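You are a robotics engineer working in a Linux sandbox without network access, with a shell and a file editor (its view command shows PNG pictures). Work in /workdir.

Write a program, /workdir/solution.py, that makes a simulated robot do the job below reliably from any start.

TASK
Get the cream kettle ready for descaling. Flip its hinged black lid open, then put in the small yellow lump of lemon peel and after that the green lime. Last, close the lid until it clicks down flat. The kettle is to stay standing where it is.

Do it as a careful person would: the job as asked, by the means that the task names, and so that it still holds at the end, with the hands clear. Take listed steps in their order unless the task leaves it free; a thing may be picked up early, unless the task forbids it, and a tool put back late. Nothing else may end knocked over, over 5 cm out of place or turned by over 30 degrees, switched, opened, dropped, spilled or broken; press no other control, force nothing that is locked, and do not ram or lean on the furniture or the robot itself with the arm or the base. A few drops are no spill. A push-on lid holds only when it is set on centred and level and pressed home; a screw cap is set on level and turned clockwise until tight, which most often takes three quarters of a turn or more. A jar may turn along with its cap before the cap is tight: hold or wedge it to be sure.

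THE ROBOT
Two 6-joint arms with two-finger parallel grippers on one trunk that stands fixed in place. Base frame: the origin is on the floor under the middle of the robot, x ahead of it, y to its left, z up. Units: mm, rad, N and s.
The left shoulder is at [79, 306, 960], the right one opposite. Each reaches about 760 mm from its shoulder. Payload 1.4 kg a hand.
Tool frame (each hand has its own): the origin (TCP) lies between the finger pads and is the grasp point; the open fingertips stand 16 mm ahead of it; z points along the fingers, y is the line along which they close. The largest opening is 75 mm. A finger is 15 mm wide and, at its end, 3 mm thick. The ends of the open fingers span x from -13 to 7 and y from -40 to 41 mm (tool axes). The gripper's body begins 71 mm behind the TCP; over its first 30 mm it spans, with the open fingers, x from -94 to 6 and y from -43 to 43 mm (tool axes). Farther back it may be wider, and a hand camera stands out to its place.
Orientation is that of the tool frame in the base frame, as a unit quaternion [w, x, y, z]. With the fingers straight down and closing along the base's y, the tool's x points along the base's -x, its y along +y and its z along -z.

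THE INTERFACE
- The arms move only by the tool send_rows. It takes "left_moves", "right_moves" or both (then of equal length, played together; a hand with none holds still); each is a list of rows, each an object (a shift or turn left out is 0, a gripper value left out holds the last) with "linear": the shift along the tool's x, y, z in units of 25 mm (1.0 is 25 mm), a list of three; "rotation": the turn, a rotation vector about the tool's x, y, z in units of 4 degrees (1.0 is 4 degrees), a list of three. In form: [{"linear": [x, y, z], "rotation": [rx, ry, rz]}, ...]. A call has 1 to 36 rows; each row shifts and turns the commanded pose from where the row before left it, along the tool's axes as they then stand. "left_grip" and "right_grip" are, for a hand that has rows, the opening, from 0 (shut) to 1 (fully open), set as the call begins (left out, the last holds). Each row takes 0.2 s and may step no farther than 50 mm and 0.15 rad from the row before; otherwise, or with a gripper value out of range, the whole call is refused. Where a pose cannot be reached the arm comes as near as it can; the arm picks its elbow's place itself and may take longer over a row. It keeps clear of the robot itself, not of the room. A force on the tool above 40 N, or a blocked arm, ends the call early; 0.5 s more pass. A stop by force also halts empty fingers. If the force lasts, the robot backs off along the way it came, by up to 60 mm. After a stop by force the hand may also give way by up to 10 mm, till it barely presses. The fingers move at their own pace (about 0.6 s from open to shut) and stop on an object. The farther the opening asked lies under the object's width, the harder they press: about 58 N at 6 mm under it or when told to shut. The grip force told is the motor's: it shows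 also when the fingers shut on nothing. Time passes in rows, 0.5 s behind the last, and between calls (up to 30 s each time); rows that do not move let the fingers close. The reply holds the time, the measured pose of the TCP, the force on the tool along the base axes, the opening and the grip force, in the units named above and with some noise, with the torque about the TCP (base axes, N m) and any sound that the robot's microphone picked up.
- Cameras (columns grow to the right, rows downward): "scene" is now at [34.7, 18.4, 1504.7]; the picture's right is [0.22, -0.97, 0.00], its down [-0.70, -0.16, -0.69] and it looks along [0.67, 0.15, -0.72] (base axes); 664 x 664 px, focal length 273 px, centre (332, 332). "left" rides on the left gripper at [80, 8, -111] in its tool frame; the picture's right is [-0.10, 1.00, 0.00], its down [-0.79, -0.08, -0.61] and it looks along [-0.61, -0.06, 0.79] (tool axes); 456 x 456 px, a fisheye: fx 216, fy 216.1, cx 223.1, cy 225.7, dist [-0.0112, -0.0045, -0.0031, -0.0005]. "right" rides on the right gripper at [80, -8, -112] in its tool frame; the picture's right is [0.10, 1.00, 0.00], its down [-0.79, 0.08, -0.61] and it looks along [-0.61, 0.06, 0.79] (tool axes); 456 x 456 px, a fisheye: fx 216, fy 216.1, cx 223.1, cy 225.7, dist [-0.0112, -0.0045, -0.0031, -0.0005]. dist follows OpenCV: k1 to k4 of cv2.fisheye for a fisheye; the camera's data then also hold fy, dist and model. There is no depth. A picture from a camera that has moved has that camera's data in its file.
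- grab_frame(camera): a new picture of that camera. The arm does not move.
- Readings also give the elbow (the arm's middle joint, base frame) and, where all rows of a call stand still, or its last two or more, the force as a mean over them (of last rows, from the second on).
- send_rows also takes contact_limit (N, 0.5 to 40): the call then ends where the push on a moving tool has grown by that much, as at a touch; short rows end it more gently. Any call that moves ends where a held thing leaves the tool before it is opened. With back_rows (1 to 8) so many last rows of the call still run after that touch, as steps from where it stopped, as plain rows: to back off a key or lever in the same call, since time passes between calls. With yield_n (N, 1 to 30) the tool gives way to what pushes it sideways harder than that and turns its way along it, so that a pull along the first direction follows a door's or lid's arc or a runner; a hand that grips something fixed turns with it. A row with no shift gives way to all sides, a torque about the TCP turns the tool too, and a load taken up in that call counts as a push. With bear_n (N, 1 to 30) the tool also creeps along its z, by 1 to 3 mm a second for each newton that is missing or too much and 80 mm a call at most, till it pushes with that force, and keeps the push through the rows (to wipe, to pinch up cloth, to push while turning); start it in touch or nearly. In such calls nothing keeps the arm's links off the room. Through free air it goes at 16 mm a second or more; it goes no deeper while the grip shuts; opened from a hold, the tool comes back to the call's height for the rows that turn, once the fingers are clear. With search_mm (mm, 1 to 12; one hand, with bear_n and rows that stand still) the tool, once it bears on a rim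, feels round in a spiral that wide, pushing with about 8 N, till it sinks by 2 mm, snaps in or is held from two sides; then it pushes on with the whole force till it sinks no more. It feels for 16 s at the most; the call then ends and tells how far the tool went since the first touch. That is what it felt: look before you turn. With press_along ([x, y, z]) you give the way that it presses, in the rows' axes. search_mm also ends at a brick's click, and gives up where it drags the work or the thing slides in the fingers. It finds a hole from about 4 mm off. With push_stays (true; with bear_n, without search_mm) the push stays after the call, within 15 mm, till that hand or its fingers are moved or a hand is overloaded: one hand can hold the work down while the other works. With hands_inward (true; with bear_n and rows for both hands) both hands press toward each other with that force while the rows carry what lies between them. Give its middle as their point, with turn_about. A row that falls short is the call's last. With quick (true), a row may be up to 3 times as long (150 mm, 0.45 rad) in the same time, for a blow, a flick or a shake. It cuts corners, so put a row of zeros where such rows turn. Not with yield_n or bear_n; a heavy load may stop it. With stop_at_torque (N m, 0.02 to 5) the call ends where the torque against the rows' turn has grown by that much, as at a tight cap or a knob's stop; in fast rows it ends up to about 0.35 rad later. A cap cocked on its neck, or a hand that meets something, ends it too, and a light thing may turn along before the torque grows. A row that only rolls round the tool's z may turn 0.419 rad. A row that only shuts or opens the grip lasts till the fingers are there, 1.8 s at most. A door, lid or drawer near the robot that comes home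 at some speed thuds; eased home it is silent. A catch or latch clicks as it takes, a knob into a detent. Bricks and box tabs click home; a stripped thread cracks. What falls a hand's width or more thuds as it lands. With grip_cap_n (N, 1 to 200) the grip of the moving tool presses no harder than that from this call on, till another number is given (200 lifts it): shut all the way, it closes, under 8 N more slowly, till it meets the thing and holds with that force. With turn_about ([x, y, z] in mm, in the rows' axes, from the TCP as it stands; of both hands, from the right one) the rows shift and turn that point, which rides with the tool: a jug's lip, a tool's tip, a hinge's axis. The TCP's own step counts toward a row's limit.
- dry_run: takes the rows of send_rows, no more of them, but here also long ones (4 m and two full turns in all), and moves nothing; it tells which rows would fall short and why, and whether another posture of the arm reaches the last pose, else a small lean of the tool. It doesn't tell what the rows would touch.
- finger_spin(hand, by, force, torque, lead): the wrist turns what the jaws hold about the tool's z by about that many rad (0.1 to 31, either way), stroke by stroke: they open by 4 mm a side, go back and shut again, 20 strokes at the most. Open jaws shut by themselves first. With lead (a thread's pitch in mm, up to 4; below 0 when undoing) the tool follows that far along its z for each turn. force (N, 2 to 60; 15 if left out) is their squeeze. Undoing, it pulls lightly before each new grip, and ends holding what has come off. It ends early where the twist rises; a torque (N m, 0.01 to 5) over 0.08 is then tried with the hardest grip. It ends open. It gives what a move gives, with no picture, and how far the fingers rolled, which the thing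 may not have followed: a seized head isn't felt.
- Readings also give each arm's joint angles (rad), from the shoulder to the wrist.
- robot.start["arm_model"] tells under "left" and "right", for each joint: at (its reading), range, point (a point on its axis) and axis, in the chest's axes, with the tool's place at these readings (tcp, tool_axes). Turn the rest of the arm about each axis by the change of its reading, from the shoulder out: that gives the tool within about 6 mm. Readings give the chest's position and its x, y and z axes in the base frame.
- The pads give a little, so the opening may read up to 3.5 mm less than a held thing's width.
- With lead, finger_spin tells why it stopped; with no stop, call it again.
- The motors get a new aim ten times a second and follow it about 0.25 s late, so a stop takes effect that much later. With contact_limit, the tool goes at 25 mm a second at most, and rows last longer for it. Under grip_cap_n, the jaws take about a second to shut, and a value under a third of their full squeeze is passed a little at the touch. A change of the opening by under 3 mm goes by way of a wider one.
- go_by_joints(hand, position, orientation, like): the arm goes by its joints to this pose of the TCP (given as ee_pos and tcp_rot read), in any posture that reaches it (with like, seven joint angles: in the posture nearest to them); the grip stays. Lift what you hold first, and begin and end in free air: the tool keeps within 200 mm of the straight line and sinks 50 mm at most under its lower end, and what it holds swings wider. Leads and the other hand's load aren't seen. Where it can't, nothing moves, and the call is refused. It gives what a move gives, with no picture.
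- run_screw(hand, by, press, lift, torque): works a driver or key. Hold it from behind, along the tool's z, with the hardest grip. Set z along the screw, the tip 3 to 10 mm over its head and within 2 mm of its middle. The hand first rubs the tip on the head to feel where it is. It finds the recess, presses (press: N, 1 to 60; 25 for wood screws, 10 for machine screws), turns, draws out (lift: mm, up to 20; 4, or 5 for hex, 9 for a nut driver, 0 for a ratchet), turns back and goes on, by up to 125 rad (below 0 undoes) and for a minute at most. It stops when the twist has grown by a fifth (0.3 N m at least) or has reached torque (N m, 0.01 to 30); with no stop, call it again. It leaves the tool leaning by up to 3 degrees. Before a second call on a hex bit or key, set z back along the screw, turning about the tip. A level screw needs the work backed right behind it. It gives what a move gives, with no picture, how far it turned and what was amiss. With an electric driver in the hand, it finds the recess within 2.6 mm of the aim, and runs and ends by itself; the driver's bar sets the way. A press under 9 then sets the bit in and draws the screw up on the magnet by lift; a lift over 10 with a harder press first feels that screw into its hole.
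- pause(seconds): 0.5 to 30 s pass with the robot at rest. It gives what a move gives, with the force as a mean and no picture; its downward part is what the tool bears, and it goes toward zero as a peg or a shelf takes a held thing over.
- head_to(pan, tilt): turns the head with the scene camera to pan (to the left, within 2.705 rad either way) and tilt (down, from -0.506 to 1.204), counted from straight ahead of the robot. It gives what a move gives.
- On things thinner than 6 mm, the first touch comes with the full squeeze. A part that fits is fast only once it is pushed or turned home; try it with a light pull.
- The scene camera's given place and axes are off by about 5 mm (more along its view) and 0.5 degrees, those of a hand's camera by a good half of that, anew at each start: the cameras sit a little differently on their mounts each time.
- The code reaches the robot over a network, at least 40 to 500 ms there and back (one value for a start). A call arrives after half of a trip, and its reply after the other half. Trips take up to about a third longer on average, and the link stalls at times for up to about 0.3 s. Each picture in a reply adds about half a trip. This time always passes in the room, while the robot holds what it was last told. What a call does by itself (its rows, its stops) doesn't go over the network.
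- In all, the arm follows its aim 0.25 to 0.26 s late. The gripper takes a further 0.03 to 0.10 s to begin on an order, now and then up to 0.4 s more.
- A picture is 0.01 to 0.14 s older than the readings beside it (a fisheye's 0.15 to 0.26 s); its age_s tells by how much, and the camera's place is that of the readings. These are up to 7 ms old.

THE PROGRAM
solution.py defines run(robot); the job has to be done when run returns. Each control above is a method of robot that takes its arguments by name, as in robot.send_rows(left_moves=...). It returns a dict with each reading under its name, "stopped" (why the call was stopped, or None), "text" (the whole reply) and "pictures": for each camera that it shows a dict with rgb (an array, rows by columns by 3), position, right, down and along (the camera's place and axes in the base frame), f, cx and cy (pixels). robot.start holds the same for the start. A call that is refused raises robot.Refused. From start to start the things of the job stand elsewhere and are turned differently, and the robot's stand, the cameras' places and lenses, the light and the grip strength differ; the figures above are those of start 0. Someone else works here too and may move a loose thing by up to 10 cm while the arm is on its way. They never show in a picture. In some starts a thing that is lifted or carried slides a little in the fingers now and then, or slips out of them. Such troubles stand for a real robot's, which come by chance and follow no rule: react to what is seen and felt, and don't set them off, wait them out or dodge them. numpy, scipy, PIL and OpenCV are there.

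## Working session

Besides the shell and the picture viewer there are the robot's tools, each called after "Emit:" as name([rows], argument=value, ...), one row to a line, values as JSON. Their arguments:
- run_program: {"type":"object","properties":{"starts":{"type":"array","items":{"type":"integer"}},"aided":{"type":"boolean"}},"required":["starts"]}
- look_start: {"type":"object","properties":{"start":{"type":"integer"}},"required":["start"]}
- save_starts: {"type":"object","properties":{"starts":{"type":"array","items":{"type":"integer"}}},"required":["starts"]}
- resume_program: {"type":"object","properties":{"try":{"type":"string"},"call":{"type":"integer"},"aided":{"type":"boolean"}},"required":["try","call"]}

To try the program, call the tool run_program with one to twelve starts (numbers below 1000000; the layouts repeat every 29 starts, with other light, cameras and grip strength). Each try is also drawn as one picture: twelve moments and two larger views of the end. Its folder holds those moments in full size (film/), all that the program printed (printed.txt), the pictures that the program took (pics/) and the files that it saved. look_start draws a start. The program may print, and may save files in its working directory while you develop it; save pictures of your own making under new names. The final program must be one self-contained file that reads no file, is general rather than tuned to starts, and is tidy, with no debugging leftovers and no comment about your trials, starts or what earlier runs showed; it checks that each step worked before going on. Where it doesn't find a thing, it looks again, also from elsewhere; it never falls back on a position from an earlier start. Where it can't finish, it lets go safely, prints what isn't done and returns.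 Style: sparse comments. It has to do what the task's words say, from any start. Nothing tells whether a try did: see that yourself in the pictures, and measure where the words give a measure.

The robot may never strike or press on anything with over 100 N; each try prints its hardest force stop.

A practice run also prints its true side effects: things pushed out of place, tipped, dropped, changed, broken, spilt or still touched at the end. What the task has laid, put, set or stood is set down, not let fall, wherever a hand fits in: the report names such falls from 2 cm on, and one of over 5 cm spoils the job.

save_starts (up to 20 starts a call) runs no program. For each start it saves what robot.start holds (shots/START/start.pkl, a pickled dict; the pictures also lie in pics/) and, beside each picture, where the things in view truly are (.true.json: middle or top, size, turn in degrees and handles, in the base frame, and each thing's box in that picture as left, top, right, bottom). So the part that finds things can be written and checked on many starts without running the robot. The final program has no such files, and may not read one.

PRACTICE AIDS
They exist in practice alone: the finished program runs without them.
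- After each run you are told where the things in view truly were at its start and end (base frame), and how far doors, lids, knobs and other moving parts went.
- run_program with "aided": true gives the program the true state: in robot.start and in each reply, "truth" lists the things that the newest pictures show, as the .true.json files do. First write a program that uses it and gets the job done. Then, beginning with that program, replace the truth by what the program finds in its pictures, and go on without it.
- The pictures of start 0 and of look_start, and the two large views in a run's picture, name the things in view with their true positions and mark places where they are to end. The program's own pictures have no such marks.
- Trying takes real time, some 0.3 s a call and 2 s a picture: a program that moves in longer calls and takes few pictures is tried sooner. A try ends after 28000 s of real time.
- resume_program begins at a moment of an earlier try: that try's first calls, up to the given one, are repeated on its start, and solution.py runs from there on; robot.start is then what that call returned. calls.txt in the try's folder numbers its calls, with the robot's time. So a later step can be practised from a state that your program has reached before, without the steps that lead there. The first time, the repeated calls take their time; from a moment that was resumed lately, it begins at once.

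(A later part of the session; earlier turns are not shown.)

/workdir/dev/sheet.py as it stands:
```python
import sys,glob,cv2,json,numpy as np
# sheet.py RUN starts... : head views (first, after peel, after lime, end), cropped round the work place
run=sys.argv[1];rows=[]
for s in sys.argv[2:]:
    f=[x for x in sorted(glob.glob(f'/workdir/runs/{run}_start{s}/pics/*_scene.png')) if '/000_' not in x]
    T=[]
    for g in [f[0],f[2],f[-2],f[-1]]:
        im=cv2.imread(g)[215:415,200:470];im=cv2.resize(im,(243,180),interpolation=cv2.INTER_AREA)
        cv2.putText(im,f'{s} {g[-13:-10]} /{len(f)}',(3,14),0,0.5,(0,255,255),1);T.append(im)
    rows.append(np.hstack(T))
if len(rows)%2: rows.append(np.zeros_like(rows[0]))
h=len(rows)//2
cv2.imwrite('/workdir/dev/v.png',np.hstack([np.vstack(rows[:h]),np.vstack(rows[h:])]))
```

Emit:
run_program(starts=[290,292,294,295,296,297,299,301,303,304,305,306], aided=false)

```text
start 290: the program ran to its end; ended at 161 s after 82 calls; force stops 0; side effects: none; picture: runs/041_start290/film.png
truly, at the start (base frame, mm): kettle lid middle [539.0, 141.0, 1113.0], turned to -0.0 degrees (shut 0.0, open 82.0); lemon peel middle [687.0, 300.0, 925.0], turned -94.0 degrees; kettle middle [540.0, 169.0, 1012.0], turned 90.0 degrees; lime middle [455.0, -43.0, 937.0], turned 169.0 degrees; carrot end middle [460.0, -142.0, 925.0], turned 0.0 degrees; kettle switch middle [637.0, 193.0, 936.0], turned to -0.0 degrees (shut 0.0, open 14.0); top snack drawer middle [585.0, 115.0, 746.0], slid to 0.0 (shut 0.0, open 475.0)
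truly, at the end (base frame, mm): kettle lid middle [539.0, 141.0, 1113.0], turned to -0.0 degrees (shut 0.0, open 82.0); kettle middle [540.0, 170.0, 1012.0], turned 90.0 degrees; carrot end middle [460.0, -142.0, 925.0], turned 0.0 degrees
truly, parts that move: kettle lid turns from 0 (shut) to 82 (open) degrees: -0 at the start, -0 to 81.8 on the way, -0 at the end; kettle switch turns from 0 (shut) to 14 (open) degrees: -0 at the start, -0 to -0 on the way, 0 at the end; top snack drawer slides from 0 (shut) to 475 (open) mm: 0 at the start, 0 to 0 on the way, 0 at the end; top utensil drawer slides from 0 (shut) to 475 (open) mm: 0 at the start, 0 to 0 on the way, 0 at the end
Done: the lemon peel and the lime are in the kettle, and its lid is shut.

start 292: the program ran to its end; ended at 172 s after 81 calls; force stops 0; side effects: none; picture: runs/041_start292/film.png
truly, at the start (base frame, mm): kettle lid middle [539.0, 137.0, 1113.0], turned to -0.0 degrees (shut 0.0, open 82.0); lemon peel middle [661.0, 289.0, 925.0], turned -175.0 degrees; kettle middle [540.0, 165.0, 1012.0], turned 90.0 degrees; lime middle [528.0, -16.0, 937.0], turned -157.0 degrees; carrot end middle [460.0, -146.0, 925.0], turned 0.0 degrees; top snack drawer middle [585.0, 115.0, 746.0], slid to 0.0 (shut 0.0, open 475.0)
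truly, at the end (base frame, mm): kettle lid middle [539.0, 138.0, 1113.0], turned to -0.0 degrees (shut 0.0, open 82.0); kettle middle [540.0, 166.0, 1012.0], turned 90.0 degrees; carrot end middle [460.0, -146.0, 925.0], turned 0.0 degrees
truly, parts that move: kettle lid turns from 0 (shut) to 82 (open) degrees: -0 at the start, -0 to 82 on the way, -0 at the end; top snack drawer slides from 0 (shut) to 475 (open) mm: 0 at the start, 0 to 0 on the way, 0 at the end; kettle switch turns from 0 (shut) to 14 (open) degrees: 0 at the start, 0 to 0 on the way, 0 at the end; top utensil drawer slides from 0 (shut) to 475 (open) mm: 0 at the start, 0 to 0 on the way, 0 at the end; spinner basket turns from 0 (shut) to 360 (open) degrees: 0 at the start, 0 to 0 on the way, 0 at the end; salad spinner crank turns from 0 (shut) to 360 (open) degrees: 0 at the start, 0 to 0 on the way, 0 at the end; salad spinner lid turns from 0 (shut) to 100 (open) degrees: -0 at the start, -0 to -0 on the way, -0 at the end
Done: the lemon peel and the lime are in the kettle, and its lid is shut.

start 294: the program ran to its end; ended at 185 s after 89 calls; force stops 0; side effects: none; picture: runs/041_start294/film.png
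truly, at the start (base frame, mm): kettle lid middle [501.0, 3.0, 1113.0], turned to -0.0 degrees (shut 0.0, open 82.0); lemon peel middle [530.0, 138.0, 925.0], turned 88.0 degrees; kettle middle [529.0, 5.0, 1012.0], turned 5.0 degrees; lime middle [609.0, -224.0, 937.0], turned -155.0 degrees; carrot end middle [460.0, -231.0, 925.0], turned 0.0 degrees; top snack drawer middle [585.0, 65.0, 746.0], slid to 0.0 (shut 0.0, open 475.0); kettle switch middle [561.0, -90.0, 936.0], turned to -0.0 degrees (shut 0.0, open 14.0)
truly, at the end (base frame, mm): kettle lid middle [501.0, 3.0, 1113.0], turned to -0.0 degrees (shut 0.0, open 82.0); kettle middle [529.0, 4.0, 1012.0], turned 5.0 degrees; carrot end middle [460.0, -231.0, 925.0], turned 0.0 degrees
truly, parts that move: kettle lid turns from 0 (shut) to 82 (open) degrees: -0 at the start, -0 to 81.9 on the way, -0 at the end; top snack drawer slides from 0 (shut) to 475 (open) mm: 0 at the start, 0 to 0 on the way, 0 at the end; kettle switch turns from 0 (shut) to 14 (open) degrees: -0 at the start, -0 to -0 on the way, 0 at the end; salad spinner crank turns from 0 (shut) to 360 (open) degrees: 0 at the start, 0 to 0 on the way, 0 at the end; salad spinner lid turns from 0 (shut) to 100 (open) degrees: -0 at the start, -0 to -0 on the way, -0 at the end; middle snack drawer slides from 0 (shut) to 475 (open) mm: 0 at the start, 0 to 0 on the way, 0 at the end; spinner basket turns from 0 (shut) to 360 (open) degrees: 0 at the start, 0 to 0 on the way, 0 at the end
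Done: the lemon peel and the lime are in the kettle, and its lid is shut.

start 295: the program ran to its end; ended at 172 s after 84 calls; force stops 0; side effects: none; picture: runs/041_start295/film.png
truly, at the start (base frame, mm): kettle lid middle [460.0, -118.0, 1113.0], turned to -0.0 degrees (shut 0.0, open 82.0); lemon peel middle [579.0, 57.0, 925.0], turned 164.0 degrees; kettle middle [488.0, -120.0, 1012.0], turned -4.0 degrees; lime middle [553.0, -383.0, 937.0], turned -6.0 degrees; carrot end middle [350.0, -370.0, 925.0], turned 0.0 degrees; kettle switch middle [505.0, -218.0, 936.0], turned to -0.0 degrees (shut 0.0, open 14.0); top snack drawer middle [535.0, 65.0, 746.0], slid to 0.0 (shut 0.0, open 475.0)
truly, at the end (base frame, mm): kettle lid middle [460.0, -118.0, 1113.0], turned to -0.0 degrees (shut 0.0, open 82.0); lemon peel middle [506.0, -146.0, 953.0], turned 157.0 degrees; kettle middle [488.0, -121.0, 1012.0], turned -4.0 degrees; lime middle [470.0, -120.0, 952.0], turned -7.0 degrees; carrot end middle [350.0, -370.0, 925.0], turned 0.0 degrees; kettle switch middle [505.0, -219.0, 936.0], turned to 0.0 degrees (shut 0.0, open 14.0)
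truly, parts that move: kettle lid turns from 0 (shut) to 82 (open) degrees: -0 at the start, -0 to 82 on the way, -0 at the end; kettle switch turns from 0 (shut) to 14 (open) degrees: -0 at the start, -0 to -0 on the way, 0 at the end; top snack drawer slides from 0 (shut) to 475 (open) mm: 0 at the start, 0 to 0 on the way, 0 at the end; salad spinner crank turns from 0 (shut) to 360 (open) degrees: 0 at the start, 0 to 0 on the way, 0 at the end; salad spinner lid turns from 0 (shut) to 100 (open) degrees: -0 at the start, -0 to -0 on the way, -0 at the end; spinner basket turns from 0 (shut) to 360 (open) degrees: 0 at the start, 0 to 0 on the way, 0 at the end; middle snack drawer slides from 0 (shut) to 475 (open) mm: 0 at the start, 0 to 0 on the way, 0 at the end
Done: the lemon peel and the lime are in the kettle, and its lid is shut.

start 296: the program ran to its end; ended at 150 s after 79 calls; force stops 0; side effects: none; picture: runs/041_start296/film.png
truly, at the start (base frame, mm): kettle lid middle [450.0, 54.0, 1113.0], turned to -0.0 degrees (shut 0.0, open 82.0); lemon peel middle [567.0, 307.0, 925.0], turned 130.0 degrees; kettle middle [466.0, 77.0, 1012.0], turned 57.0 degrees; lime middle [680.0, -194.0, 937.0], turned 97.0 degrees; carrot end middle [460.0, -215.0, 925.0], turned 0.0 degrees; top snack drawer middle [585.0, 165.0, 746.0], slid to 0.0 (shut 0.0, open 475.0); kettle switch middle [560.0, 45.0, 936.0], turned to -0.0 degrees (shut 0.0, open 14.0)
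truly, at the end (base frame, mm): kettle lid middle [450.0, 54.0, 1113.0], turned to -0.0 degrees (shut 0.0, open 82.0); kettle middle [466.0, 77.0, 1012.0], turned 57.0 degrees; carrot end middle [460.0, -215.0, 925.0], turned 0.0 degrees
truly, parts that move: kettle lid turns from 0 (shut) to 82 (open) degrees: -0 at the start, -0 to 82 on the way, -0 at the end; top snack drawer slides from 0 (shut) to 475 (open) mm: 0 at the start, 0 to 0 on the way, 0 at the end; kettle switch turns from 0 (shut) to 14 (open) degrees: -0 at the start, -0 to -0 on the way, 0 at the end; salad spinner crank turns from 0 (shut) to 360 (open) degrees: 0 at the start, 0 to 0 on the way, 0 at the end; spinner basket turns from 0 (shut) to 360 (open) degrees: 0 at the start, 0 to 0 on the way, 0 at the end; salad spinner lid turns from 0 (shut) to 100 (open) degrees: -0 at the start, -0 to -0 on the way, -0 at the end
Done: the lemon peel and the lime are in the kettle, and its lid is shut.

start 297: the program ran to its end; ended at 171 s after 83 calls; force stops 0; side effects: none; picture: runs/041_start297/film.png
truly, at the start (base frame, mm): kettle lid middle [579.0, -47.0, 1113.0], turned to -0.0 degrees (shut 0.0, open 82.0); lemon peel middle [677.0, 252.0, 925.0], turned -126.0 degrees; kettle middle [558.0, -66.0, 1012.0], turned -136.0 degrees; lime middle [678.0, -276.0, 937.0], turned 124.0 degrees; carrot end middle [560.0, -264.0, 925.0], turned 0.0 degrees; kettle switch middle [474.0, -14.0, 936.0], turned to -0.0 degrees (shut 0.0, open 14.0); top snack drawer middle [685.0, 115.0, 746.0], slid to 0.0 (shut 0.0, open 475.0)
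truly, at the end (base frame, mm): kettle lid middle [578.0, -47.0, 1113.0], turned to -0.0 degrees (shut 0.0, open 82.0); kettle middle [558.0, -66.0, 1012.0], turned -136.0 degrees; carrot end middle [560.0, -264.0, 925.0], turned 0.0 degrees
truly, parts that move: kettle lid turns from 0 (shut) to 82 (open) degrees: -0 at the start, -0 to 82 on the way, -0 at the end; kettle switch turns from 0 (shut) to 14 (open) degrees: -0 at the start, -0 to -0 on the way, 0 at the end; top snack drawer slides from 0 (shut) to 475 (open) mm: 0 at the start, 0 to 0 on the way, 0 at the end; salad spinner crank turns from 0 (shut) to 360 (open) degrees: 0 at the start, 0 to 0 on the way, 0 at the end; salad spinner lid turns from 0 (shut) to 100 (open) degrees: -0 at the start, -0 to -0 on the way, -0 at the end; spinner basket turns from 0 (shut) to 360 (open) degrees: 0 at the start, 0 to 0 on the way, 0 at the end
Done: the lemon peel and the lime are in the kettle, and its lid is shut.

start 299: the program ran to its end; ended at 181 s after 79 calls; force stops 0; side effects: none; picture: runs/041_start299/film.png
truly, at the start (base frame, mm): kettle lid middle [445.0, 98.0, 1113.0], turned to -0.0 degrees (shut 0.0, open 82.0); lemon peel middle [549.0, 301.0, 925.0], turned 74.0 degrees; kettle middle [433.0, 123.0, 1012.0], turned 117.0 degrees; lime middle [554.0, -195.0, 937.0], turned -93.0 degrees; kettle switch middle [507.0, 189.0, 936.0], turned to -0.0 degrees (shut 0.0, open 14.0); carrot end middle [351.0, -270.0, 925.0], turned 0.0 degrees; top snack drawer middle [535.0, 165.0, 746.0], slid to 0.0 (shut 0.0, open 475.0)
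truly, at the end (base frame, mm): kettle lid middle [445.0, 99.0, 1113.0], turned to -0.0 degrees (shut 0.0, open 82.0); kettle middle [432.0, 124.0, 1012.0], turned 118.0 degrees; carrot end middle [351.0, -270.0, 925.0], turned 0.0 degrees; kettle switch middle [506.0, 190.0, 936.0], turned to 0.0 degrees (shut 0.0, open 14.0)
truly, parts that move: kettle lid turns from 0 (shut) to 82 (open) degrees: -0 at the start, -0 to 81.8 on the way, -0 at the end; kettle switch turns from 0 (shut) to 14 (open) degrees: -0 at the start, -0 to -0 on the way, 0 at the end; top snack drawer slides from 0 (shut) to 475 (open) mm: 0 at the start, 0 to 0 on the way, 0 at the end; spinner basket turns from 0 (shut) to 360 (open) degrees: 0 at the start, 0 to 0 on the way, 0 at the end; salad spinner crank turns from 0 (shut) to 360 (open) degrees: 0 at the start, 0 to 0 on the way, 0 at the end; salad spinner lid turns from 0 (shut) to 100 (open) degrees: -0 at the start, -0 to -0 on the way, -0 at the end
Done: the lemon peel and the lime are in the kettle, and its lid is shut.

start 301: the program ran to its end; ended at 209 s after 82 calls; force stops 0; side effects: none; picture: runs/041_start301/film.png
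truly, at the start (base frame, mm): kettle lid middle [620.0, 64.0, 1113.0], turned to -0.0 degrees (shut 0.0, open 82.0); lemon peel middle [573.0, 249.0, 925.0], turned -82.0 degrees; kettle middle [595.0, 77.0, 1012.0], turned 154.0 degrees; lime middle [650.0, -202.0, 937.0], turned 26.0 degrees; carrot end middle [560.0, -191.0, 925.0], turned 0.0 degrees; kettle switch middle [615.0, 174.0, 936.0], turned to -0.0 degrees (shut 0.0, open 14.0); top snack drawer middle [685.0, 115.0, 746.0], slid to 0.0 (shut 0.0, open 475.0)
truly, at the end (base frame, mm): kettle lid middle [618.0, 66.0, 1113.0], turned to -0.0 degrees (shut 0.0, open 82.0); lemon peel middle [673.0, 42.0, 953.0], turned -99.0 degrees; kettle middle [592.0, 77.0, 1012.0], turned 157.0 degrees; carrot end middle [560.0, -191.0, 925.0], turned 0.0 degrees
truly, parts that move: kettle lid turns from 0 (shut) to 82 (open) degrees: -0 at the start, -0 to 82 on the way, -0 at the end; kettle switch turns from 0 (shut) to 14 (open) degrees: -0 at the start, -0 to -0 on the way, 0 at the end; top snack drawer slides from 0 (shut) to 475 (open) mm: 0 at the start, 0 to 0 on the way, 0 at the end; salad spinner crank turns from 0 (shut) to 360 (open) degrees: 0 at the start, 0 to 0 on the way, 0 at the end; salad spinner lid turns from 0 (shut) to 100 (open) degrees: -0 at the start, -0 to -0 on the way, -0 at the end; spinner basket turns from 0 (shut) to 360 (open) degrees: 0 at the start, 0 to 0 on the way, 0 at the end
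Done: the lemon peel and the lime are in the kettle, and its lid is shut.

start 303: the program ran to its end; ended at 175 s after 81 calls; force stops 0; side effects: none; picture: runs/041_start303/film.png
truly, at the start (base frame, mm): kettle lid middle [546.0, 49.0, 1113.0], turned to -0.0 degrees (shut 0.0, open 82.0); lemon peel middle [589.0, 190.0, 925.0], turned 68.0 degrees; kettle middle [518.0, 44.0, 1012.0], turned -170.0 degrees; lime middle [446.0, -148.0, 937.0], turned 11.0 degrees; carrot end middle [406.0, -270.0, 925.0], turned 0.0 degrees; kettle switch middle [477.0, 135.0, 936.0], turned to -0.0 degrees (shut 0.0, open 14.0); top snack drawer middle [585.0, 165.0, 746.0], slid to 0.0 (shut 0.0, open 475.0)
truly, at the end (base frame, mm): kettle lid middle [546.0, 49.0, 1113.0], turned to -0.0 degrees (shut 0.0, open 82.0); kettle middle [518.0, 44.0, 1012.0], turned -170.0 degrees; carrot end middle [406.0, -270.0, 925.0], turned 0.0 degrees; kettle switch middle [477.0, 135.0, 936.0], turned to 0.0 degrees (shut 0.0, open 14.0)
truly, parts that move: kettle lid turns from 0 (shut) to 82 (open) degrees: -0 at the start, -0 to 82 on the way, -0 at the end; kettle switch turns from 0 (shut) to 14 (open) degrees: -0 at the start, -0 to -0 on the way, 0 at the end; top snack drawer slides from 0 (shut) to 475 (open) mm: 0 at the start, 0 to 0 on the way, 0 at the end; salad spinner crank turns from 0 (shut) to 360 (open) degrees: 0 at the start, 0 to 0 on the way, 0 at the end; salad spinner lid turns from 0 (shut) to 100 (open) degrees: -0 at the start, -0 to -0 on the way, -0 at the end; spinner basket turns from 0 (shut) to 360 (open) degrees: 0 at the start, 0 to 0 on the way, 0 at the end; middle snack drawer slides from 0 (shut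) to 475 (open) mm: 0 at the start, 0 to 0 on the way, 0 at the end
Done: the lemon peel and the lime are in the kettle, and its lid is shut.

start 304: the program ran to its end; ended at 177 s after 77 calls; force stops 0; side effects: none; picture: runs/041_start304/film.png
truly, at the start (base frame, mm): kettle lid middle [434.0, 79.0, 1113.0], turned to -0.0 degrees (shut 0.0, open 82.0); lemon peel middle [378.0, 228.0, 925.0], turned -115.0 degrees; kettle middle [435.0, 51.0, 1012.0], turned -86.0 degrees; lime middle [530.0, -216.0, 937.0], turned -164.0 degrees; kettle switch middle [341.0, 20.0, 936.0], turned to -0.0 degrees (shut 0.0, open 14.0); carrot end middle [410.0, -209.0, 925.0], turned 0.0 degrees; top snack drawer middle [535.0, 115.0, 746.0], slid to 0.0 (shut 0.0, open 475.0)
truly, at the end (base frame, mm): kettle lid middle [434.0, 78.0, 1113.0], turned to -0.0 degrees (shut 0.0, open 82.0); lemon peel middle [469.0, 39.0, 953.0], turned -145.0 degrees; kettle middle [435.0, 50.0, 1012.0], turned -86.0 degrees; carrot end middle [410.0, -209.0, 925.0], turned 0.0 degrees
truly, parts that move: kettle lid turns from 0 (shut) to 82 (open) degrees: -0 at the start, -0 to 82 on the way, -0 at the end; kettle switch turns from 0 (shut) to 14 (open) degrees: -0 at the start, -0 to -0 on the way, 0 at the end; top snack drawer slides from 0 (shut) to 475 (open) mm: 0 at the start, 0 to 0 on the way, 0 at the end; salad spinner crank turns from 0 (shut) to 360 (open) degrees: 0 at the start, 0 to 0 on the way, 0 at the end; spinner basket turns from 0 (shut) to 360 (open) degrees: 0 at the start, 0 to 0 on the way, 0 at the end; salad spinner lid turns from 0 (shut) to 100 (open) degrees: -0 at the start, -0 to -0 on the way, -0 at the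 end
Done: the lemon peel and the lime are in the kettle, and its lid is shut.

start 305: the program ran to its end; ended at 164 s after 81 calls; force stops 0; side effects: none; picture: runs/041_start305/film.png
truly, at the start (base frame, mm): kettle lid middle [619.0, -78.0, 1113.0], turned to -0.0 degrees (shut 0.0, open 82.0); lemon peel middle [629.0, 256.0, 925.0], turned 170.0 degrees; kettle middle [595.0, -92.0, 1012.0], turned -149.0 degrees; lime middle [754.0, -339.0, 937.0], turned -71.0 degrees; carrot end middle [610.0, -328.0, 925.0], turned 0.0 degrees; kettle switch middle [525.0, -22.0, 936.0], turned to -0.0 degrees (shut 0.0, open 14.0); top snack drawer middle [735.0, 65.0, 746.0], slid to 0.0 (shut 0.0, open 475.0)
truly, at the end (base frame, mm): kettle lid middle [619.0, -79.0, 1113.0], turned to -0.0 degrees (shut 0.0, open 82.0); kettle middle [595.0, -93.0, 1012.0], turned -148.0 degrees; carrot end middle [610.0, -328.0, 925.0], turned 0.0 degrees
truly, parts that move: kettle lid turns from 0 (shut) to 82 (open) degrees: -0 at the start, -0 to 82 on the way, -0 at the end; kettle switch turns from 0 (shut) to 14 (open) degrees: -0 at the start, -0 to -0 on the way, 0 at the end; top snack drawer slides from 0 (shut) to 475 (open) mm: 0 at the start, 0 to 0 on the way, 0 at the end; salad spinner crank turns from 0 (shut) to 360 (open) degrees: 0 at the start, 0 to 0 on the way, 0 at the end; salad spinner lid turns from 0 (shut) to 100 (open) degrees: -0 at the start, -0 to -0 on the way, -0 at the end; spinner basket turns from 0 (shut) to 360 (open) degrees: 0 at the start, 0 to 0 on the way, 0 at the end
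Done: the lemon peel and the lime are in the kettle, and its lid is shut.

start 306: the program ran to its end; ended at 195 s after 90 calls; force stops 0; side effects: none; picture: runs/041_start306/film.png
truly, at the start (base frame, mm): kettle lid middle [464.0, -14.0, 1113.0], turned to -0.0 degrees (shut 0.0, open 82.0); lemon peel middle [485.0, 130.0, 925.0], turned -94.0 degrees; kettle middle [492.0, -18.0, 1012.0], turned -7.0 degrees; lime middle [569.0, -155.0, 937.0], turned 156.0 degrees; carrot end middle [510.0, -269.0, 925.0], turned 0.0 degrees; kettle switch middle [505.0, -116.0, 936.0], turned to -0.0 degrees (shut 0.0, open 14.0); top snack drawer middle [635.0, 65.0, 746.0], slid to 0.0 (shut 0.0, open 475.0)
truly, at the end (base frame, mm): kettle lid middle [464.0, -14.0, 1113.0], turned to -0.0 degrees (shut 0.0, open 82.0); lemon peel middle [502.0, -46.0, 953.0], turned -75.0 degrees; kettle middle [492.0, -18.0, 1012.0], turned -7.0 degrees; carrot end middle [510.0, -269.0, 925.0], turned 0.0 degrees; kettle switch middle [505.0, -116.0, 936.0], turned to 0.0 degrees (shut 0.0, open 14.0)
truly, parts that move: kettle lid turns from 0 (shut) to 82 (open) degrees: -0 at the start, -0 to 81.9 on the way, -0 at the end; kettle switch turns from 0 (shut) to 14 (open) degrees: -0 at the start, -0 to -0 on the way, 0 at the end; top snack drawer slides from 0 (shut) to 475 (open) mm: 0 at the start, 0 to 0 on the way, 0 at the end; salad spinner crank turns from 0 (shut) to 360 (open) degrees: 0 at the start, 0 to 0 on the way, 0 at the end; spinner basket turns from 0 (shut) to 360 (open) degrees: 0 at the start, 0 to 0 on the way, 0 at the end; salad spinner lid turns from 0 (shut) to 100 (open) degrees: -0 at the start, -0 to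 -0 on the way, -0 at the end
Done: the lemon peel and the lime are in the kettle, and its lid is shut.
```

```bash
cd /workdir; python3 dev/sheet.py 041 290 292 294 295 296 297 299 301 303 304 305 306
```

```text
(no output)
```

View /workdir/dev/v.png

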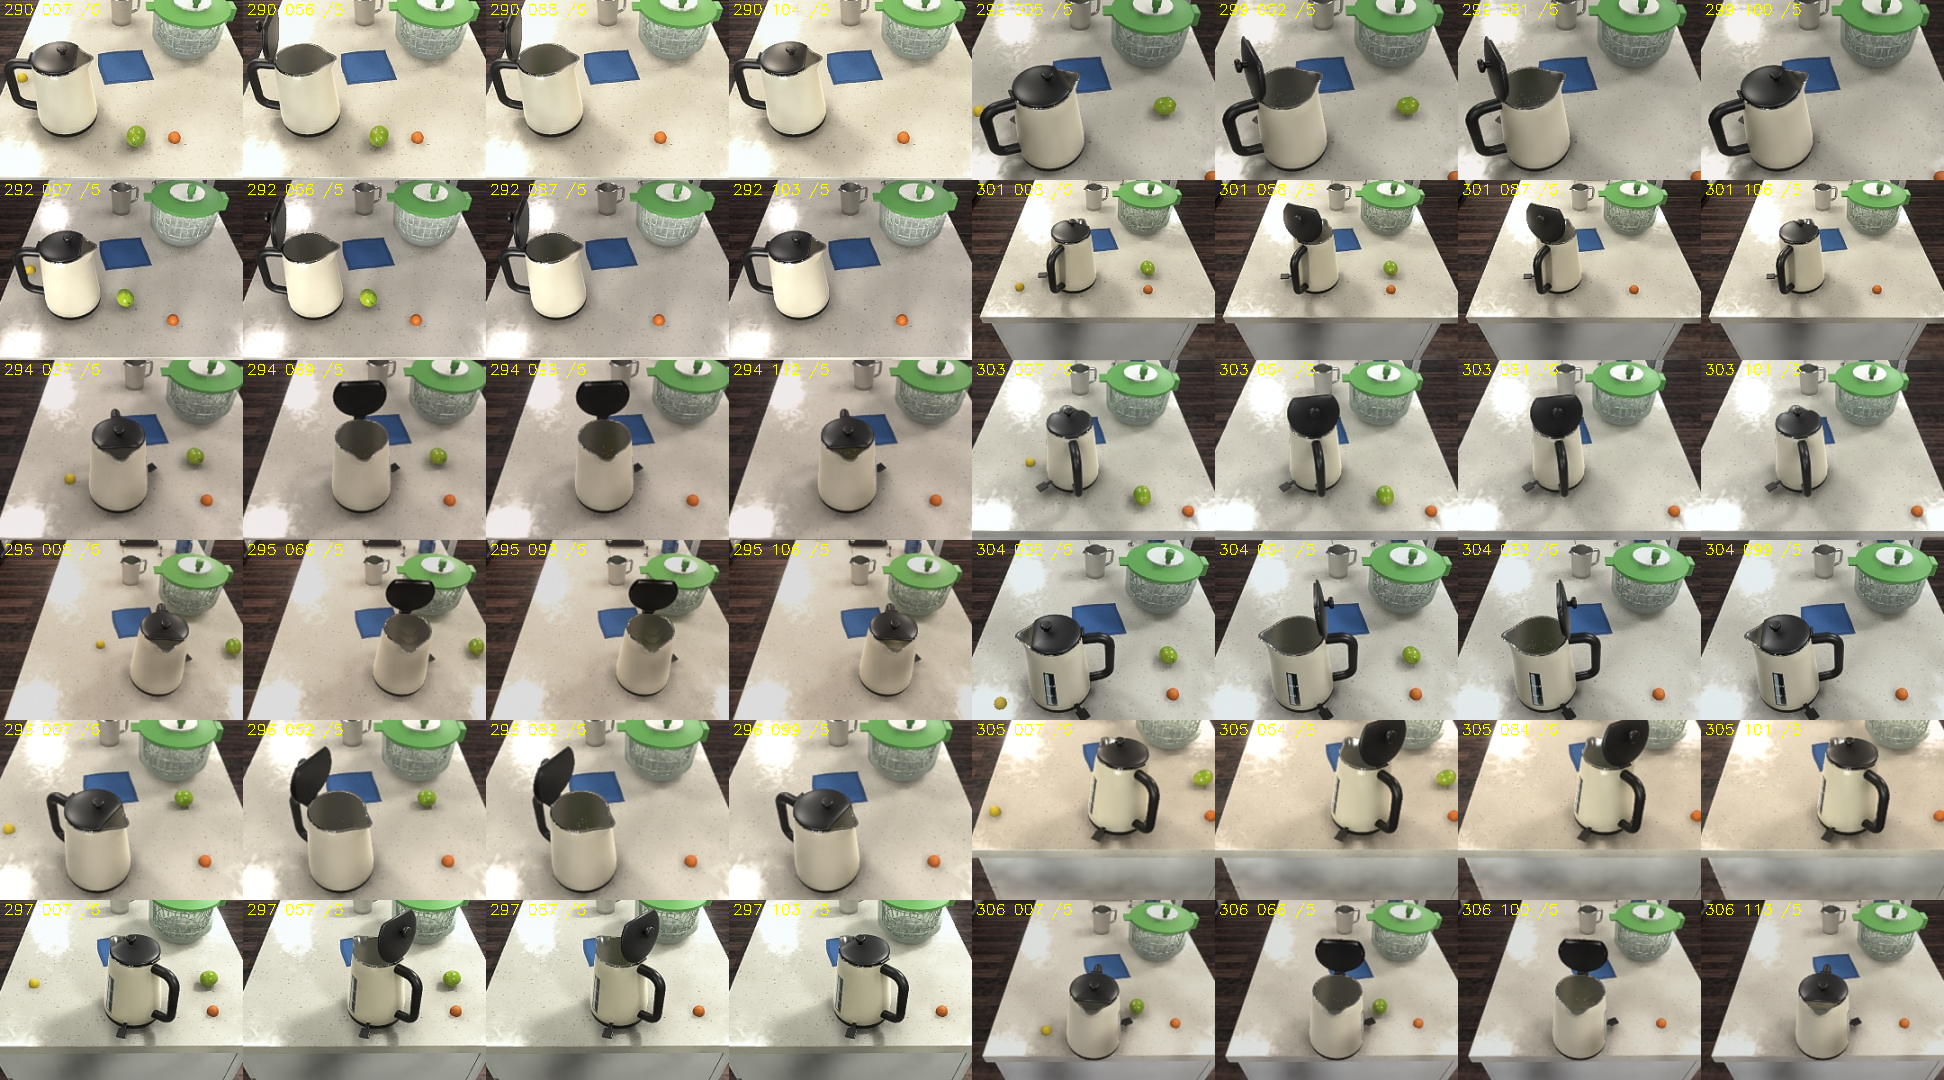

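Emit:
run_program(starts=[302,307,308,310,311,316,318,298,337,313,315,300], aided=false)

```text
start 302: the simulator could not run this start; take another

start 307: the program ran to its end; ended at 179 s after 75 calls; force stops 0; side effects: none; picture: runs/042_start307/film.png
truly, at the start (base frame, mm): kettle lid middle [505.0, -152.0, 1113.0], turned to -0.0 degrees (shut 0.0, open 82.0); lemon peel middle [583.0, 158.0, 925.0], turned -145.0 degrees; kettle middle [478.0, -143.0, 1012.0], turned 161.0 degrees; lime middle [503.0, -325.0, 937.0], turned 129.0 degrees; carrot end middle [410.0, -404.0, 925.0], turned 0.0 degrees; kettle switch middle [487.0, -44.0, 936.0], turned to -0.0 degrees (shut 0.0, open 14.0); top snack drawer middle [535.0, 115.0, 746.0], slid to 0.0 (shut 0.0, open 475.0)
truly, at the end (base frame, mm): kettle lid middle [505.0, -152.0, 1113.0], turned to -0.0 degrees (shut 0.0, open 82.0); lemon peel middle [556.0, -171.0, 953.0], turned 112.0 degrees; kettle middle [478.0, -143.0, 1012.0], turned 161.0 degrees; carrot end middle [410.0, -404.0, 925.0], turned 0.0 degrees
truly, parts that move: kettle lid turns from 0 (shut) to 82 (open) degrees: -0 at the start, -0 to 82 on the way, -0 at the end; kettle switch turns from 0 (shut) to 14 (open) degrees: -0 at the start, -0 to -0 on the way, 0 at the end; top snack drawer slides from 0 (shut) to 475 (open) mm: 0 at the start, 0 to 0 on the way, 0 at the end; salad spinner crank turns from 0 (shut) to 360 (open) degrees: 0 at the start, 0 to 0 on the way, 0 at the end; salad spinner lid turns from 0 (shut) to 100 (open) degrees: -0 at the start, -0 to -0 on the way, -0 at the end; spinner basket turns from 0 (shut) to 360 (open) degrees: 0 at the start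, 0 to 0 on the way, 0 at the end; middle snack drawer slides from 0 (shut) to 475 (open) mm: 0 at the start, 0 to 0 on the way, 0 at the end
Done: the lemon peel and the lime are in the kettle, and its lid is shut.

start 308: the program ran to its end; ended at 340 s after 160 calls; force stops 0; side effects: none; picture: runs/042_start308/film.png
truly, at the start (base frame, mm): kettle lid middle [599.0, 167.0, 1113.0], turned to -0.0 degrees (shut 0.0, open 82.0); lemon peel middle [786.0, 255.0, 925.0], turned 80.0 degrees; kettle middle [575.0, 153.0, 1012.0], turned -150.0 degrees; lime middle [786.0, -132.0, 937.0], turned -48.0 degrees; kettle switch middle [506.0, 225.0, 936.0], turned to -0.0 degrees (shut 0.0, open 14.0); carrot end middle [560.0, -156.0, 925.0], turned 0.0 degrees; top snack drawer middle [685.0, 215.0, 746.0], slid to 0.0 (shut 0.0, open 475.0)
truly, at the end (base frame, mm): kettle lid middle [599.0, 167.0, 1113.0], turned to -0.0 degrees (shut 0.0, open 82.0); kettle middle [574.0, 153.0, 1012.0], turned -150.0 degrees; kettle switch middle [505.0, 224.0, 936.0], turned to 0.0 degrees (shut 0.0, open 14.0)
truly, parts that move: kettle lid turns from 0 (shut) to 82 (open) degrees: -0 at the start, -0 to 82 on the way, -0 at the end; kettle switch turns from 0 (shut) to 14 (open) degrees: -0 at the start, -0 to -0 on the way, 0 at the end; top snack drawer slides from 0 (shut) to 475 (open) mm: 0 at the start, 0 to 0 on the way, 0 at the end; top utensil drawer slides from 0 (shut) to 475 (open) mm: 0 at the start, 0 to 0 on the way, 0 at the end; salad spinner lid turns from 0 (shut) to 100 (open) degrees: -0 at the start, -0 to -0 on the way, -0 at the end; salad spinner crank turns from 0 (shut) to 360 (open) degrees: 0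 at the start, 0 to 0 on the way, 0 at the end; spinner basket turns from 0 (shut) to 360 (open) degrees: 0 at the start, 0 to 0 on the way, 0 at the end
Done: the lemon peel and the lime are in the kettle, and its lid is shut.

start 310: the program ran to its end; ended at 168 s after 82 calls; force stops 0; side effects: none; picture: runs/042_start310/film.png
truly, at the start (base frame, mm): kettle lid middle [489.0, -11.0, 1113.0], turned to -0.0 degrees (shut 0.0, open 82.0); lemon peel middle [476.0, 255.0, 925.0], turned -53.0 degrees; kettle middle [478.0, 15.0, 1012.0], turned 114.0 degrees; lime middle [659.0, -301.0, 937.0], turned -112.0 degrees; carrot end middle [460.0, -279.0, 925.0], turned 0.0 degrees; kettle switch middle [556.0, 76.0, 936.0], turned to -0.0 degrees (shut 0.0, open 14.0); top snack drawer middle [585.0, 65.0, 746.0], slid to 0.0 (shut 0.0, open 475.0)
truly, at the end (base frame, mm): kettle lid middle [489.0, -11.0, 1113.0], turned to -0.0 degrees (shut 0.0, open 82.0); lemon peel middle [541.0, 3.0, 953.0], turned -40.0 degrees; kettle middle [478.0, 15.0, 1012.0], turned 114.0 degrees; lime middle [441.0, -19.0, 951.0], turned -70.0 degrees; carrot end middle [460.0, -279.0, 925.0], turned 0.0 degrees
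truly, parts that move: kettle lid turns from 0 (shut) to 82 (open) degrees: -0 at the start, -0 to 82 on the way, -0 at the end; kettle switch turns from 0 (shut) to 14 (open) degrees: -0 at the start, -0 to -0 on the way, 0 at the end; top snack drawer slides from 0 (shut) to 475 (open) mm: 0 at the start, 0 to 0 on the way, 0 at the end; salad spinner crank turns from 0 (shut) to 360 (open) degrees: 0 at the start, 0 to 0 on the way, 0 at the end; spinner basket turns from 0 (shut) to 360 (open) degrees: 0 at the start, 0 to 0 on the way, 0 at the end; salad spinner lid turns from 0 (shut) to 100 (open) degrees: -0 at the start, -0 to -0 on the way, -0 at the end
Done: the lemon peel and the lime are in the kettle, and its lid is shut.

start 311: the program ran to its end; ended at 207 s after 91 calls; force stops 0; side effects: none; picture: runs/042_start311/film.png
truly, at the start (base frame, mm): kettle lid middle [444.0, 52.0, 1113.0], turned to -0.0 degrees (shut 0.0, open 82.0); lemon peel middle [654.0, 176.0, 925.0], turned 146.0 degrees; kettle middle [469.0, 39.0, 1012.0], turned -26.0 degrees; lime middle [657.0, -236.0, 937.0], turned -27.0 degrees; carrot end middle [460.0, -201.0, 925.0], turned 0.0 degrees; kettle switch middle [449.0, -58.0, 936.0], turned to -0.0 degrees (shut 0.0, open 14.0); top snack drawer middle [585.0, 115.0, 746.0], slid to 0.0 (shut 0.0, open 475.0)
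truly, at the end (base frame, mm): kettle lid middle [445.0, 52.0, 1113.0], turned to -0.0 degrees (shut 0.0, open 82.0); kettle middle [470.0, 39.0, 1012.0], turned -26.0 degrees; carrot end middle [460.0, -201.0, 925.0], turned 0.0 degrees
truly, parts that move: kettle lid turns from 0 (shut) to 82 (open) degrees: -0 at the start, -0 to 82 on the way, -0 at the end; kettle switch turns from 0 (shut) to 14 (open) degrees: -0 at the start, -0 to -0 on the way, 0 at the end; top snack drawer slides from 0 (shut) to 475 (open) mm: 0 at the start, 0 to 0 on the way, 0 at the end; salad spinner crank turns from 0 (shut) to 360 (open) degrees: 0 at the start, 0 to 0 on the way, 0 at the end; salad spinner lid turns from 0 (shut) to 100 (open) degrees: -0 at the start, -0 to -0 on the way, -0 at the end; middle snack drawer slides from 0 (shut) to 475 (open) mm: 0 at the start, 0 to 0 on the way, 0 at the end; spinner basket turns from 0 (shut) to 360 (open) degrees: 0 at the start, 0 to 0 on the way, 0 at the end
Trouble: the lid isn't down flat
Done: the lemon peel and the lime are in the kettle, and its lid is shut.

start 316: the program ran to its end; ended at 184 s after 81 calls; force stops 0; side effects: none; picture: runs/042_start316/film.png
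truly, at the start (base frame, mm): kettle lid middle [445.0, 81.0, 1113.0], turned to -0.0 degrees (shut 0.0, open 82.0); lemon peel middle [657.0, 282.0, 925.0], turned -78.0 degrees; kettle middle [445.0, 53.0, 1012.0], turned -89.0 degrees; lime middle [642.0, -206.0, 937.0], turned 160.0 degrees; carrot end middle [460.0, -197.0, 925.0], turned 0.0 degrees; top snack drawer middle [585.0, 115.0, 746.0], slid to 0.0 (shut 0.0, open 475.0); kettle switch middle [349.0, 27.0, 936.0], turned to -0.0 degrees (shut 0.0, open 14.0)
truly, at the end (base frame, mm): kettle lid middle [445.0, 80.0, 1113.0], turned to -0.0 degrees (shut 0.0, open 82.0); lemon peel middle [468.0, 34.0, 953.0], turned 171.0 degrees; kettle middle [445.0, 52.0, 1012.0], turned -89.0 degrees; carrot end middle [460.0, -197.0, 925.0], turned 0.0 degrees
truly, parts that move: kettle lid turns from 0 (shut) to 82 (open) degrees: -0 at the start, -0 to 81.8 on the way, -0 at the end; top snack drawer slides from 0 (shut) to 475 (open) mm: 0 at the start, 0 to 0 on the way, 0 at the end; kettle switch turns from 0 (shut) to 14 (open) degrees: -0 at the start, -0 to -0 on the way, 0 at the end; spinner basket turns from 0 (shut) to 360 (open) degrees: 0 at the start, 0 to 0 on the way, 0 at the end; salad spinner crank turns from 0 (shut) to 360 (open) degrees: 0 at the start, 0 to 0 on the way, 0 at the end; salad spinner lid turns from 0 (shut) to 100 (open) degrees: -0 at the start, -0 to -0 on the way, -0 at the end
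Done: the lemon peel and the lime are in the kettle, and its lid is shut.

start 318: the program ran to its end; ended at 169 s after 85 calls; force stops 0; side effects: none; picture: runs/042_start318/film.png
truly, at the start (base frame, mm): kettle lid middle [564.0, -48.0, 1113.0], turned to -0.0 degrees (shut 0.0, open 82.0); lemon peel middle [576.0, 241.0, 925.0], turned -131.0 degrees; kettle middle [566.0, -20.0, 1012.0], turned 86.0 degrees; lime middle [695.0, -249.0, 937.0], turned -128.0 degrees; carrot end middle [560.0, -290.0, 925.0], turned 0.0 degrees; top snack drawer middle [685.0, 215.0, 746.0], slid to 0.0 (shut 0.0, open 475.0); kettle switch middle [664.0, -2.0, 936.0], turned to -0.0 degrees (shut 0.0, open 14.0)
truly, at the end (base frame, mm): kettle lid middle [564.0, -46.0, 1113.0], turned to -0.0 degrees (shut 0.0, open 82.0); kettle middle [566.0, -18.0, 1012.0], turned 88.0 degrees; carrot end middle [560.0, -290.0, 925.0], turned 0.0 degrees
truly, parts that move: kettle lid turns from 0 (shut) to 82 (open) degrees: -0 at the start, -0 to 82 on the way, -0 at the end; top snack drawer slides from 0 (shut) to 475 (open) mm: 0 at the start, 0 to 0 on the way, 0 at the end; kettle switch turns from 0 (shut) to 14 (open) degrees: -0 at the start, -0 to -0 on the way, 0 at the end; salad spinner crank turns from 0 (shut) to 360 (open) degrees: 0 at the start, 0 to 0 on the way, 0 at the end; salad spinner lid turns from 0 (shut) to 100 (open) degrees: -0 at the start, -0 to -0 on the way, -0 at the end; spinner basket turns from 0 (shut) to 360 (open) degrees: 0 at the start, 0 to 0 on the way, 0 at the end
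Done: the lemon peel and the lime are in the kettle, and its lid is shut.

start 298: the program ran to its end; ended at 215 s after 108 calls; force stops 0; side effects: none; picture: runs/042_start298/film.png
truly, at the start (base frame, mm): kettle lid middle [620.0, 55.0, 1113.0], turned to -0.0 degrees (shut 0.0, open 82.0); lemon peel middle [546.0, 286.0, 925.0], turned -80.0 degrees; kettle middle [596.0, 41.0, 1012.0], turned -150.0 degrees; lime middle [689.0, -277.0, 937.0], turned -72.0 degrees; carrot end middle [560.0, -242.0, 925.0], turned 0.0 degrees; kettle switch middle [527.0, 114.0, 936.0], turned to -0.0 degrees (shut 0.0, open 14.0); top snack drawer middle [685.0, 115.0, 746.0], slid to 0.0 (shut 0.0, open 475.0)
truly, at the end (base frame, mm): kettle lid middle [620.0, 55.0, 1113.0], turned to -0.0 degrees (shut 0.0, open 82.0); kettle middle [595.0, 41.0, 1012.0], turned -151.0 degrees; carrot end middle [560.0, -242.0, 925.0], turned 0.0 degrees
truly, parts that move: kettle lid turns from 0 (shut) to 82 (open) degrees: -0 at the start, -0 to 82 on the way, -0 at the end; kettle switch turns from 0 (shut) to 14 (open) degrees: -0 at the start, -0 to -0 on the way, 0 at the end; top snack drawer slides from 0 (shut) to 475 (open) mm: 0 at the start, 0 to 0 on the way, 0 at the end; salad spinner crank turns from 0 (shut) to 360 (open) degrees: 0 at the start, 0 to 0 on the way, 0 at the end; spinner basket turns from 0 (shut) to 360 (open) degrees: 0 at the start, 0 to 0 on the way, 0 at the end; salad spinner lid turns from 0 (shut) to 100 (open) degrees: -0 at the start, -0 to -0 on the way, -0 at the end
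Trouble: the lime is not where it was
Done: the lemon peel and the lime are in the kettle, and its lid is shut.

start 337: the program ran to its end; ended at 288 s after 125 calls; force stops 0; side effects: none; picture: runs/042_start337/film.png
truly, at the start (base frame, mm): kettle lid middle [599.0, 167.0, 1113.0], turned to -0.0 degrees (shut 0.0, open 82.0); lemon peel middle [786.0, 255.0, 925.0], turned 80.0 degrees; kettle middle [575.0, 153.0, 1012.0], turned -150.0 degrees; lime middle [786.0, -132.0, 937.0], turned -48.0 degrees; kettle switch middle [506.0, 225.0, 936.0], turned to -0.0 degrees (shut 0.0, open 14.0); carrot end middle [560.0, -156.0, 925.0], turned 0.0 degrees; top snack drawer middle [685.0, 215.0, 746.0], slid to 0.0 (shut 0.0, open 475.0)
truly, at the end (base frame, mm): kettle lid middle [554.0, 142.0, 1170.0], turned to 81.9 degrees (shut 0.0, open 82.0); lemon peel middle [644.0, 136.0, 950.0], turned 62.0 degrees; kettle middle [573.0, 153.0, 1012.0], turned -151.0 degrees; lime middle [582.0, -4.0, 937.0], turned -107.0 degrees; kettle switch middle [506.0, 226.0, 936.0], turned to 0.0 degrees (shut 0.0, open 14.0)
truly, parts that move: kettle lid turns from 0 (shut) to 82 (open) degrees: -0 at the start, -0 to 82 on the way, 81.9 at the end; kettle switch turns from 0 (shut) to 14 (open) degrees: -0 at the start, -0 to -0 on the way, 0 at the end; top snack drawer slides from 0 (shut) to 475 (open) mm: 0 at the start, 0 to 0 on the way, 0 at the end; top utensil drawer slides from 0 (shut) to 475 (open) mm: 0 at the start, 0 to 0 on the way, 0 at the end; salad spinner lid turns from 0 (shut) to 100 (open) degrees: -0 at the start, -0 to -0 on the way, -0 at the end; salad spinner crank turns from 0 (shut) to 360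 (open) degrees: 0 at the start, 0 to 0 on the way, 0 at the end; spinner basket turns from 0 (shut) to 360 (open) degrees: 0 at the start, 0 to 0 on the way, 0 at the end; middle snack drawer slides from 0 (shut) to 475 (open) mm: 0 at the start, 0 to 0 on the way, 0 at the end
Trouble: there is no clear way for the left arm
Trouble: there is no clear way for the left arm
Trouble: there is no clear way for the left arm
Trouble: there is no clear way for the left arm
Trouble: there is no clear way for the left arm
Trouble: there is no clear way for the left arm
Trouble: there is no clear way for the left arm
Not done: put in the lime, close the lid.

start 313: the program ran to its end; ended at 188 s after 88 calls; force stops 0; side effects: none; picture: runs/042_start313/film.png
truly, at the start (base frame, mm): kettle lid middle [573.0, 75.0, 1113.0], turned to -0.0 degrees (shut 0.0, open 82.0); lemon peel middle [610.0, 190.0, 925.0], turned -178.0 degrees; kettle middle [573.0, 47.0, 1012.0], turned -88.0 degrees; lime middle [754.0, -273.0, 937.0], turned -36.0 degrees; carrot end middle [558.0, -270.0, 925.0], turned 0.0 degrees; kettle switch middle [477.0, 20.0, 936.0], turned to -0.0 degrees (shut 0.0, open 14.0); top snack drawer middle [735.0, 165.0, 746.0], slid to 0.0 (shut 0.0, open 475.0)
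truly, at the end (base frame, mm): kettle lid middle [573.0, 74.0, 1113.0], turned to -0.0 degrees (shut 0.0, open 82.0); kettle middle [573.0, 46.0, 1012.0], turned -89.0 degrees; carrot end middle [558.0, -270.0, 925.0], turned 0.0 degrees
truly, parts that move: kettle lid turns from 0 (shut) to 82 (open) degrees: -0 at the start, -0 to 82 on the way, -0 at the end; kettle switch turns from 0 (shut) to 14 (open) degrees: -0 at the start, -0 to -0 on the way, 0 at the end; top snack drawer slides from 0 (shut) to 475 (open) mm: 0 at the start, 0 to 0 on the way, 0 at the end; spinner basket turns from 0 (shut) to 360 (open) degrees: 0 at the start, 0 to 0 on the way, 0 at the end; salad spinner crank turns from 0 (shut) to 360 (open) degrees: 0 at the start, 0 to 0 on the way, 0 at the end; salad spinner lid turns from 0 (shut) to 100 (open) degrees: -0 at the start, -0 to -0 on the way, -0 at the end
Done: the lemon peel and the lime are in the kettle, and its lid is shut.

start 315: the program ran to its end; ended at 216 s after 91 calls; force stops 0; side effects: none; picture: runs/042_start315/film.png
truly, at the start (base frame, mm): kettle lid middle [490.0, -58.0, 1113.0], turned to -0.0 degrees (shut 0.0, open 82.0); lemon peel middle [691.0, 54.0, 925.0], turned -11.0 degrees; kettle middle [474.0, -34.0, 1012.0], turned 126.0 degrees; lime middle [538.0, -390.0, 937.0], turned -143.0 degrees; carrot end middle [460.0, -420.0, 925.0], turned 0.0 degrees; kettle switch middle [538.0, 41.0, 936.0], turned to -0.0 degrees (shut 0.0, open 14.0); top snack drawer middle [585.0, 65.0, 746.0], slid to 0.0 (shut 0.0, open 475.0)
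truly, at the end (base frame, mm): kettle lid middle [487.0, -55.0, 1113.0], turned to -0.0 degrees (shut 0.0, open 82.0); lemon peel middle [546.0, -61.0, 953.0], turned 0.0 degrees; kettle middle [471.0, -33.0, 1012.0], turned 128.0 degrees; carrot end middle [460.0, -420.0, 925.0], turned 0.0 degrees
truly, parts that move: kettle lid turns from 0 (shut) to 82 (open) degrees: -0 at the start, -0 to 81.8 on the way, -0 at the end; kettle switch turns from 0 (shut) to 14 (open) degrees: -0 at the start, -0 to -0 on the way, 0 at the end; top snack drawer slides from 0 (shut) to 475 (open) mm: 0 at the start, 0 to 0 on the way, 0 at the end; salad spinner crank turns from 0 (shut) to 360 (open) degrees: 0 at the start, 0 to 0 on the way, 0 at the end; salad spinner lid turns from 0 (shut) to 100 (open) degrees: -0 at the start, -0 to -0 on the way, -0 at the end; spinner basket turns from 0 (shut) to 360 (open) degrees: 0 at the start, 0 to 0 on the way, 0 at the end; top utensil drawer slides from 0 (shut) to 475 (open) mm: 0 at the start, 0 to 0 on the way, 0 at the end; middle snack drawer slides from 0 (shut) to 475 (open) mm: 0 at the start, 0 to 0 on the way, 0 at the end
Done: the lemon peel and the lime are in the kettle, and its lid is shut.

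start 300: the program ran to its end; ended at 190 s after 81 calls; force stops 0; side effects: none; picture: runs/042_start300/film.png
truly, at the start (base frame, mm): kettle lid middle [580.0, -42.0, 1113.0], turned to -0.0 degrees (shut 0.0, open 82.0); lemon peel middle [610.0, 156.0, 925.0], turned -36.0 degrees; kettle middle [552.0, -35.0, 1012.0], turned 167.0 degrees; lime middle [756.0, -221.0, 937.0], turned 82.0 degrees; kettle switch middle [552.0, 65.0, 936.0], turned to -0.0 degrees (shut 0.0, open 14.0); top snack drawer middle [685.0, 115.0, 746.0], slid to 0.0 (shut 0.0, open 475.0)
truly, at the end (base frame, mm): kettle lid middle [579.0, -41.0, 1113.0], turned to -0.0 degrees (shut 0.0, open 82.0); lemon peel middle [620.0, -82.0, 953.0], turned -59.0 degrees; kettle middle [552.0, -35.0, 1012.0], turned 167.0 degrees; carrot end middle [560.0, -357.0, 925.0], turned 0.0 degrees
truly, parts that move: kettle lid turns from 0 (shut) to 82 (open) degrees: -0 at the start, -0 to 82 on the way, -0 at the end; kettle switch turns from 0 (shut) to 14 (open) degrees: -0 at the start, -0 to -0 on the way, 0 at the end; top snack drawer slides from 0 (shut) to 475 (open) mm: 0 at the start, 0 to 0 on the way, 0 at the end; salad spinner crank turns from 0 (shut) to 360 (open) degrees: 0 at the start, 0 to 0 on the way, 0 at the end; salad spinner lid turns from 0 (shut) to 100 (open) degrees: -0 at the start, -0 to -0 on the way, -0 at the end; spinner basket turns from 0 (shut) to 360 (open) degrees: 0 at the start, 0 to 0 on the way, 0 at the end; middle snack drawer slides from 0 (shut) to 475 (open) mm: 0 at the start, 0 to 0 on the way, 0 at the end
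Done: the lemon peel and the lime are in the kettle, and its lid is shut.
```

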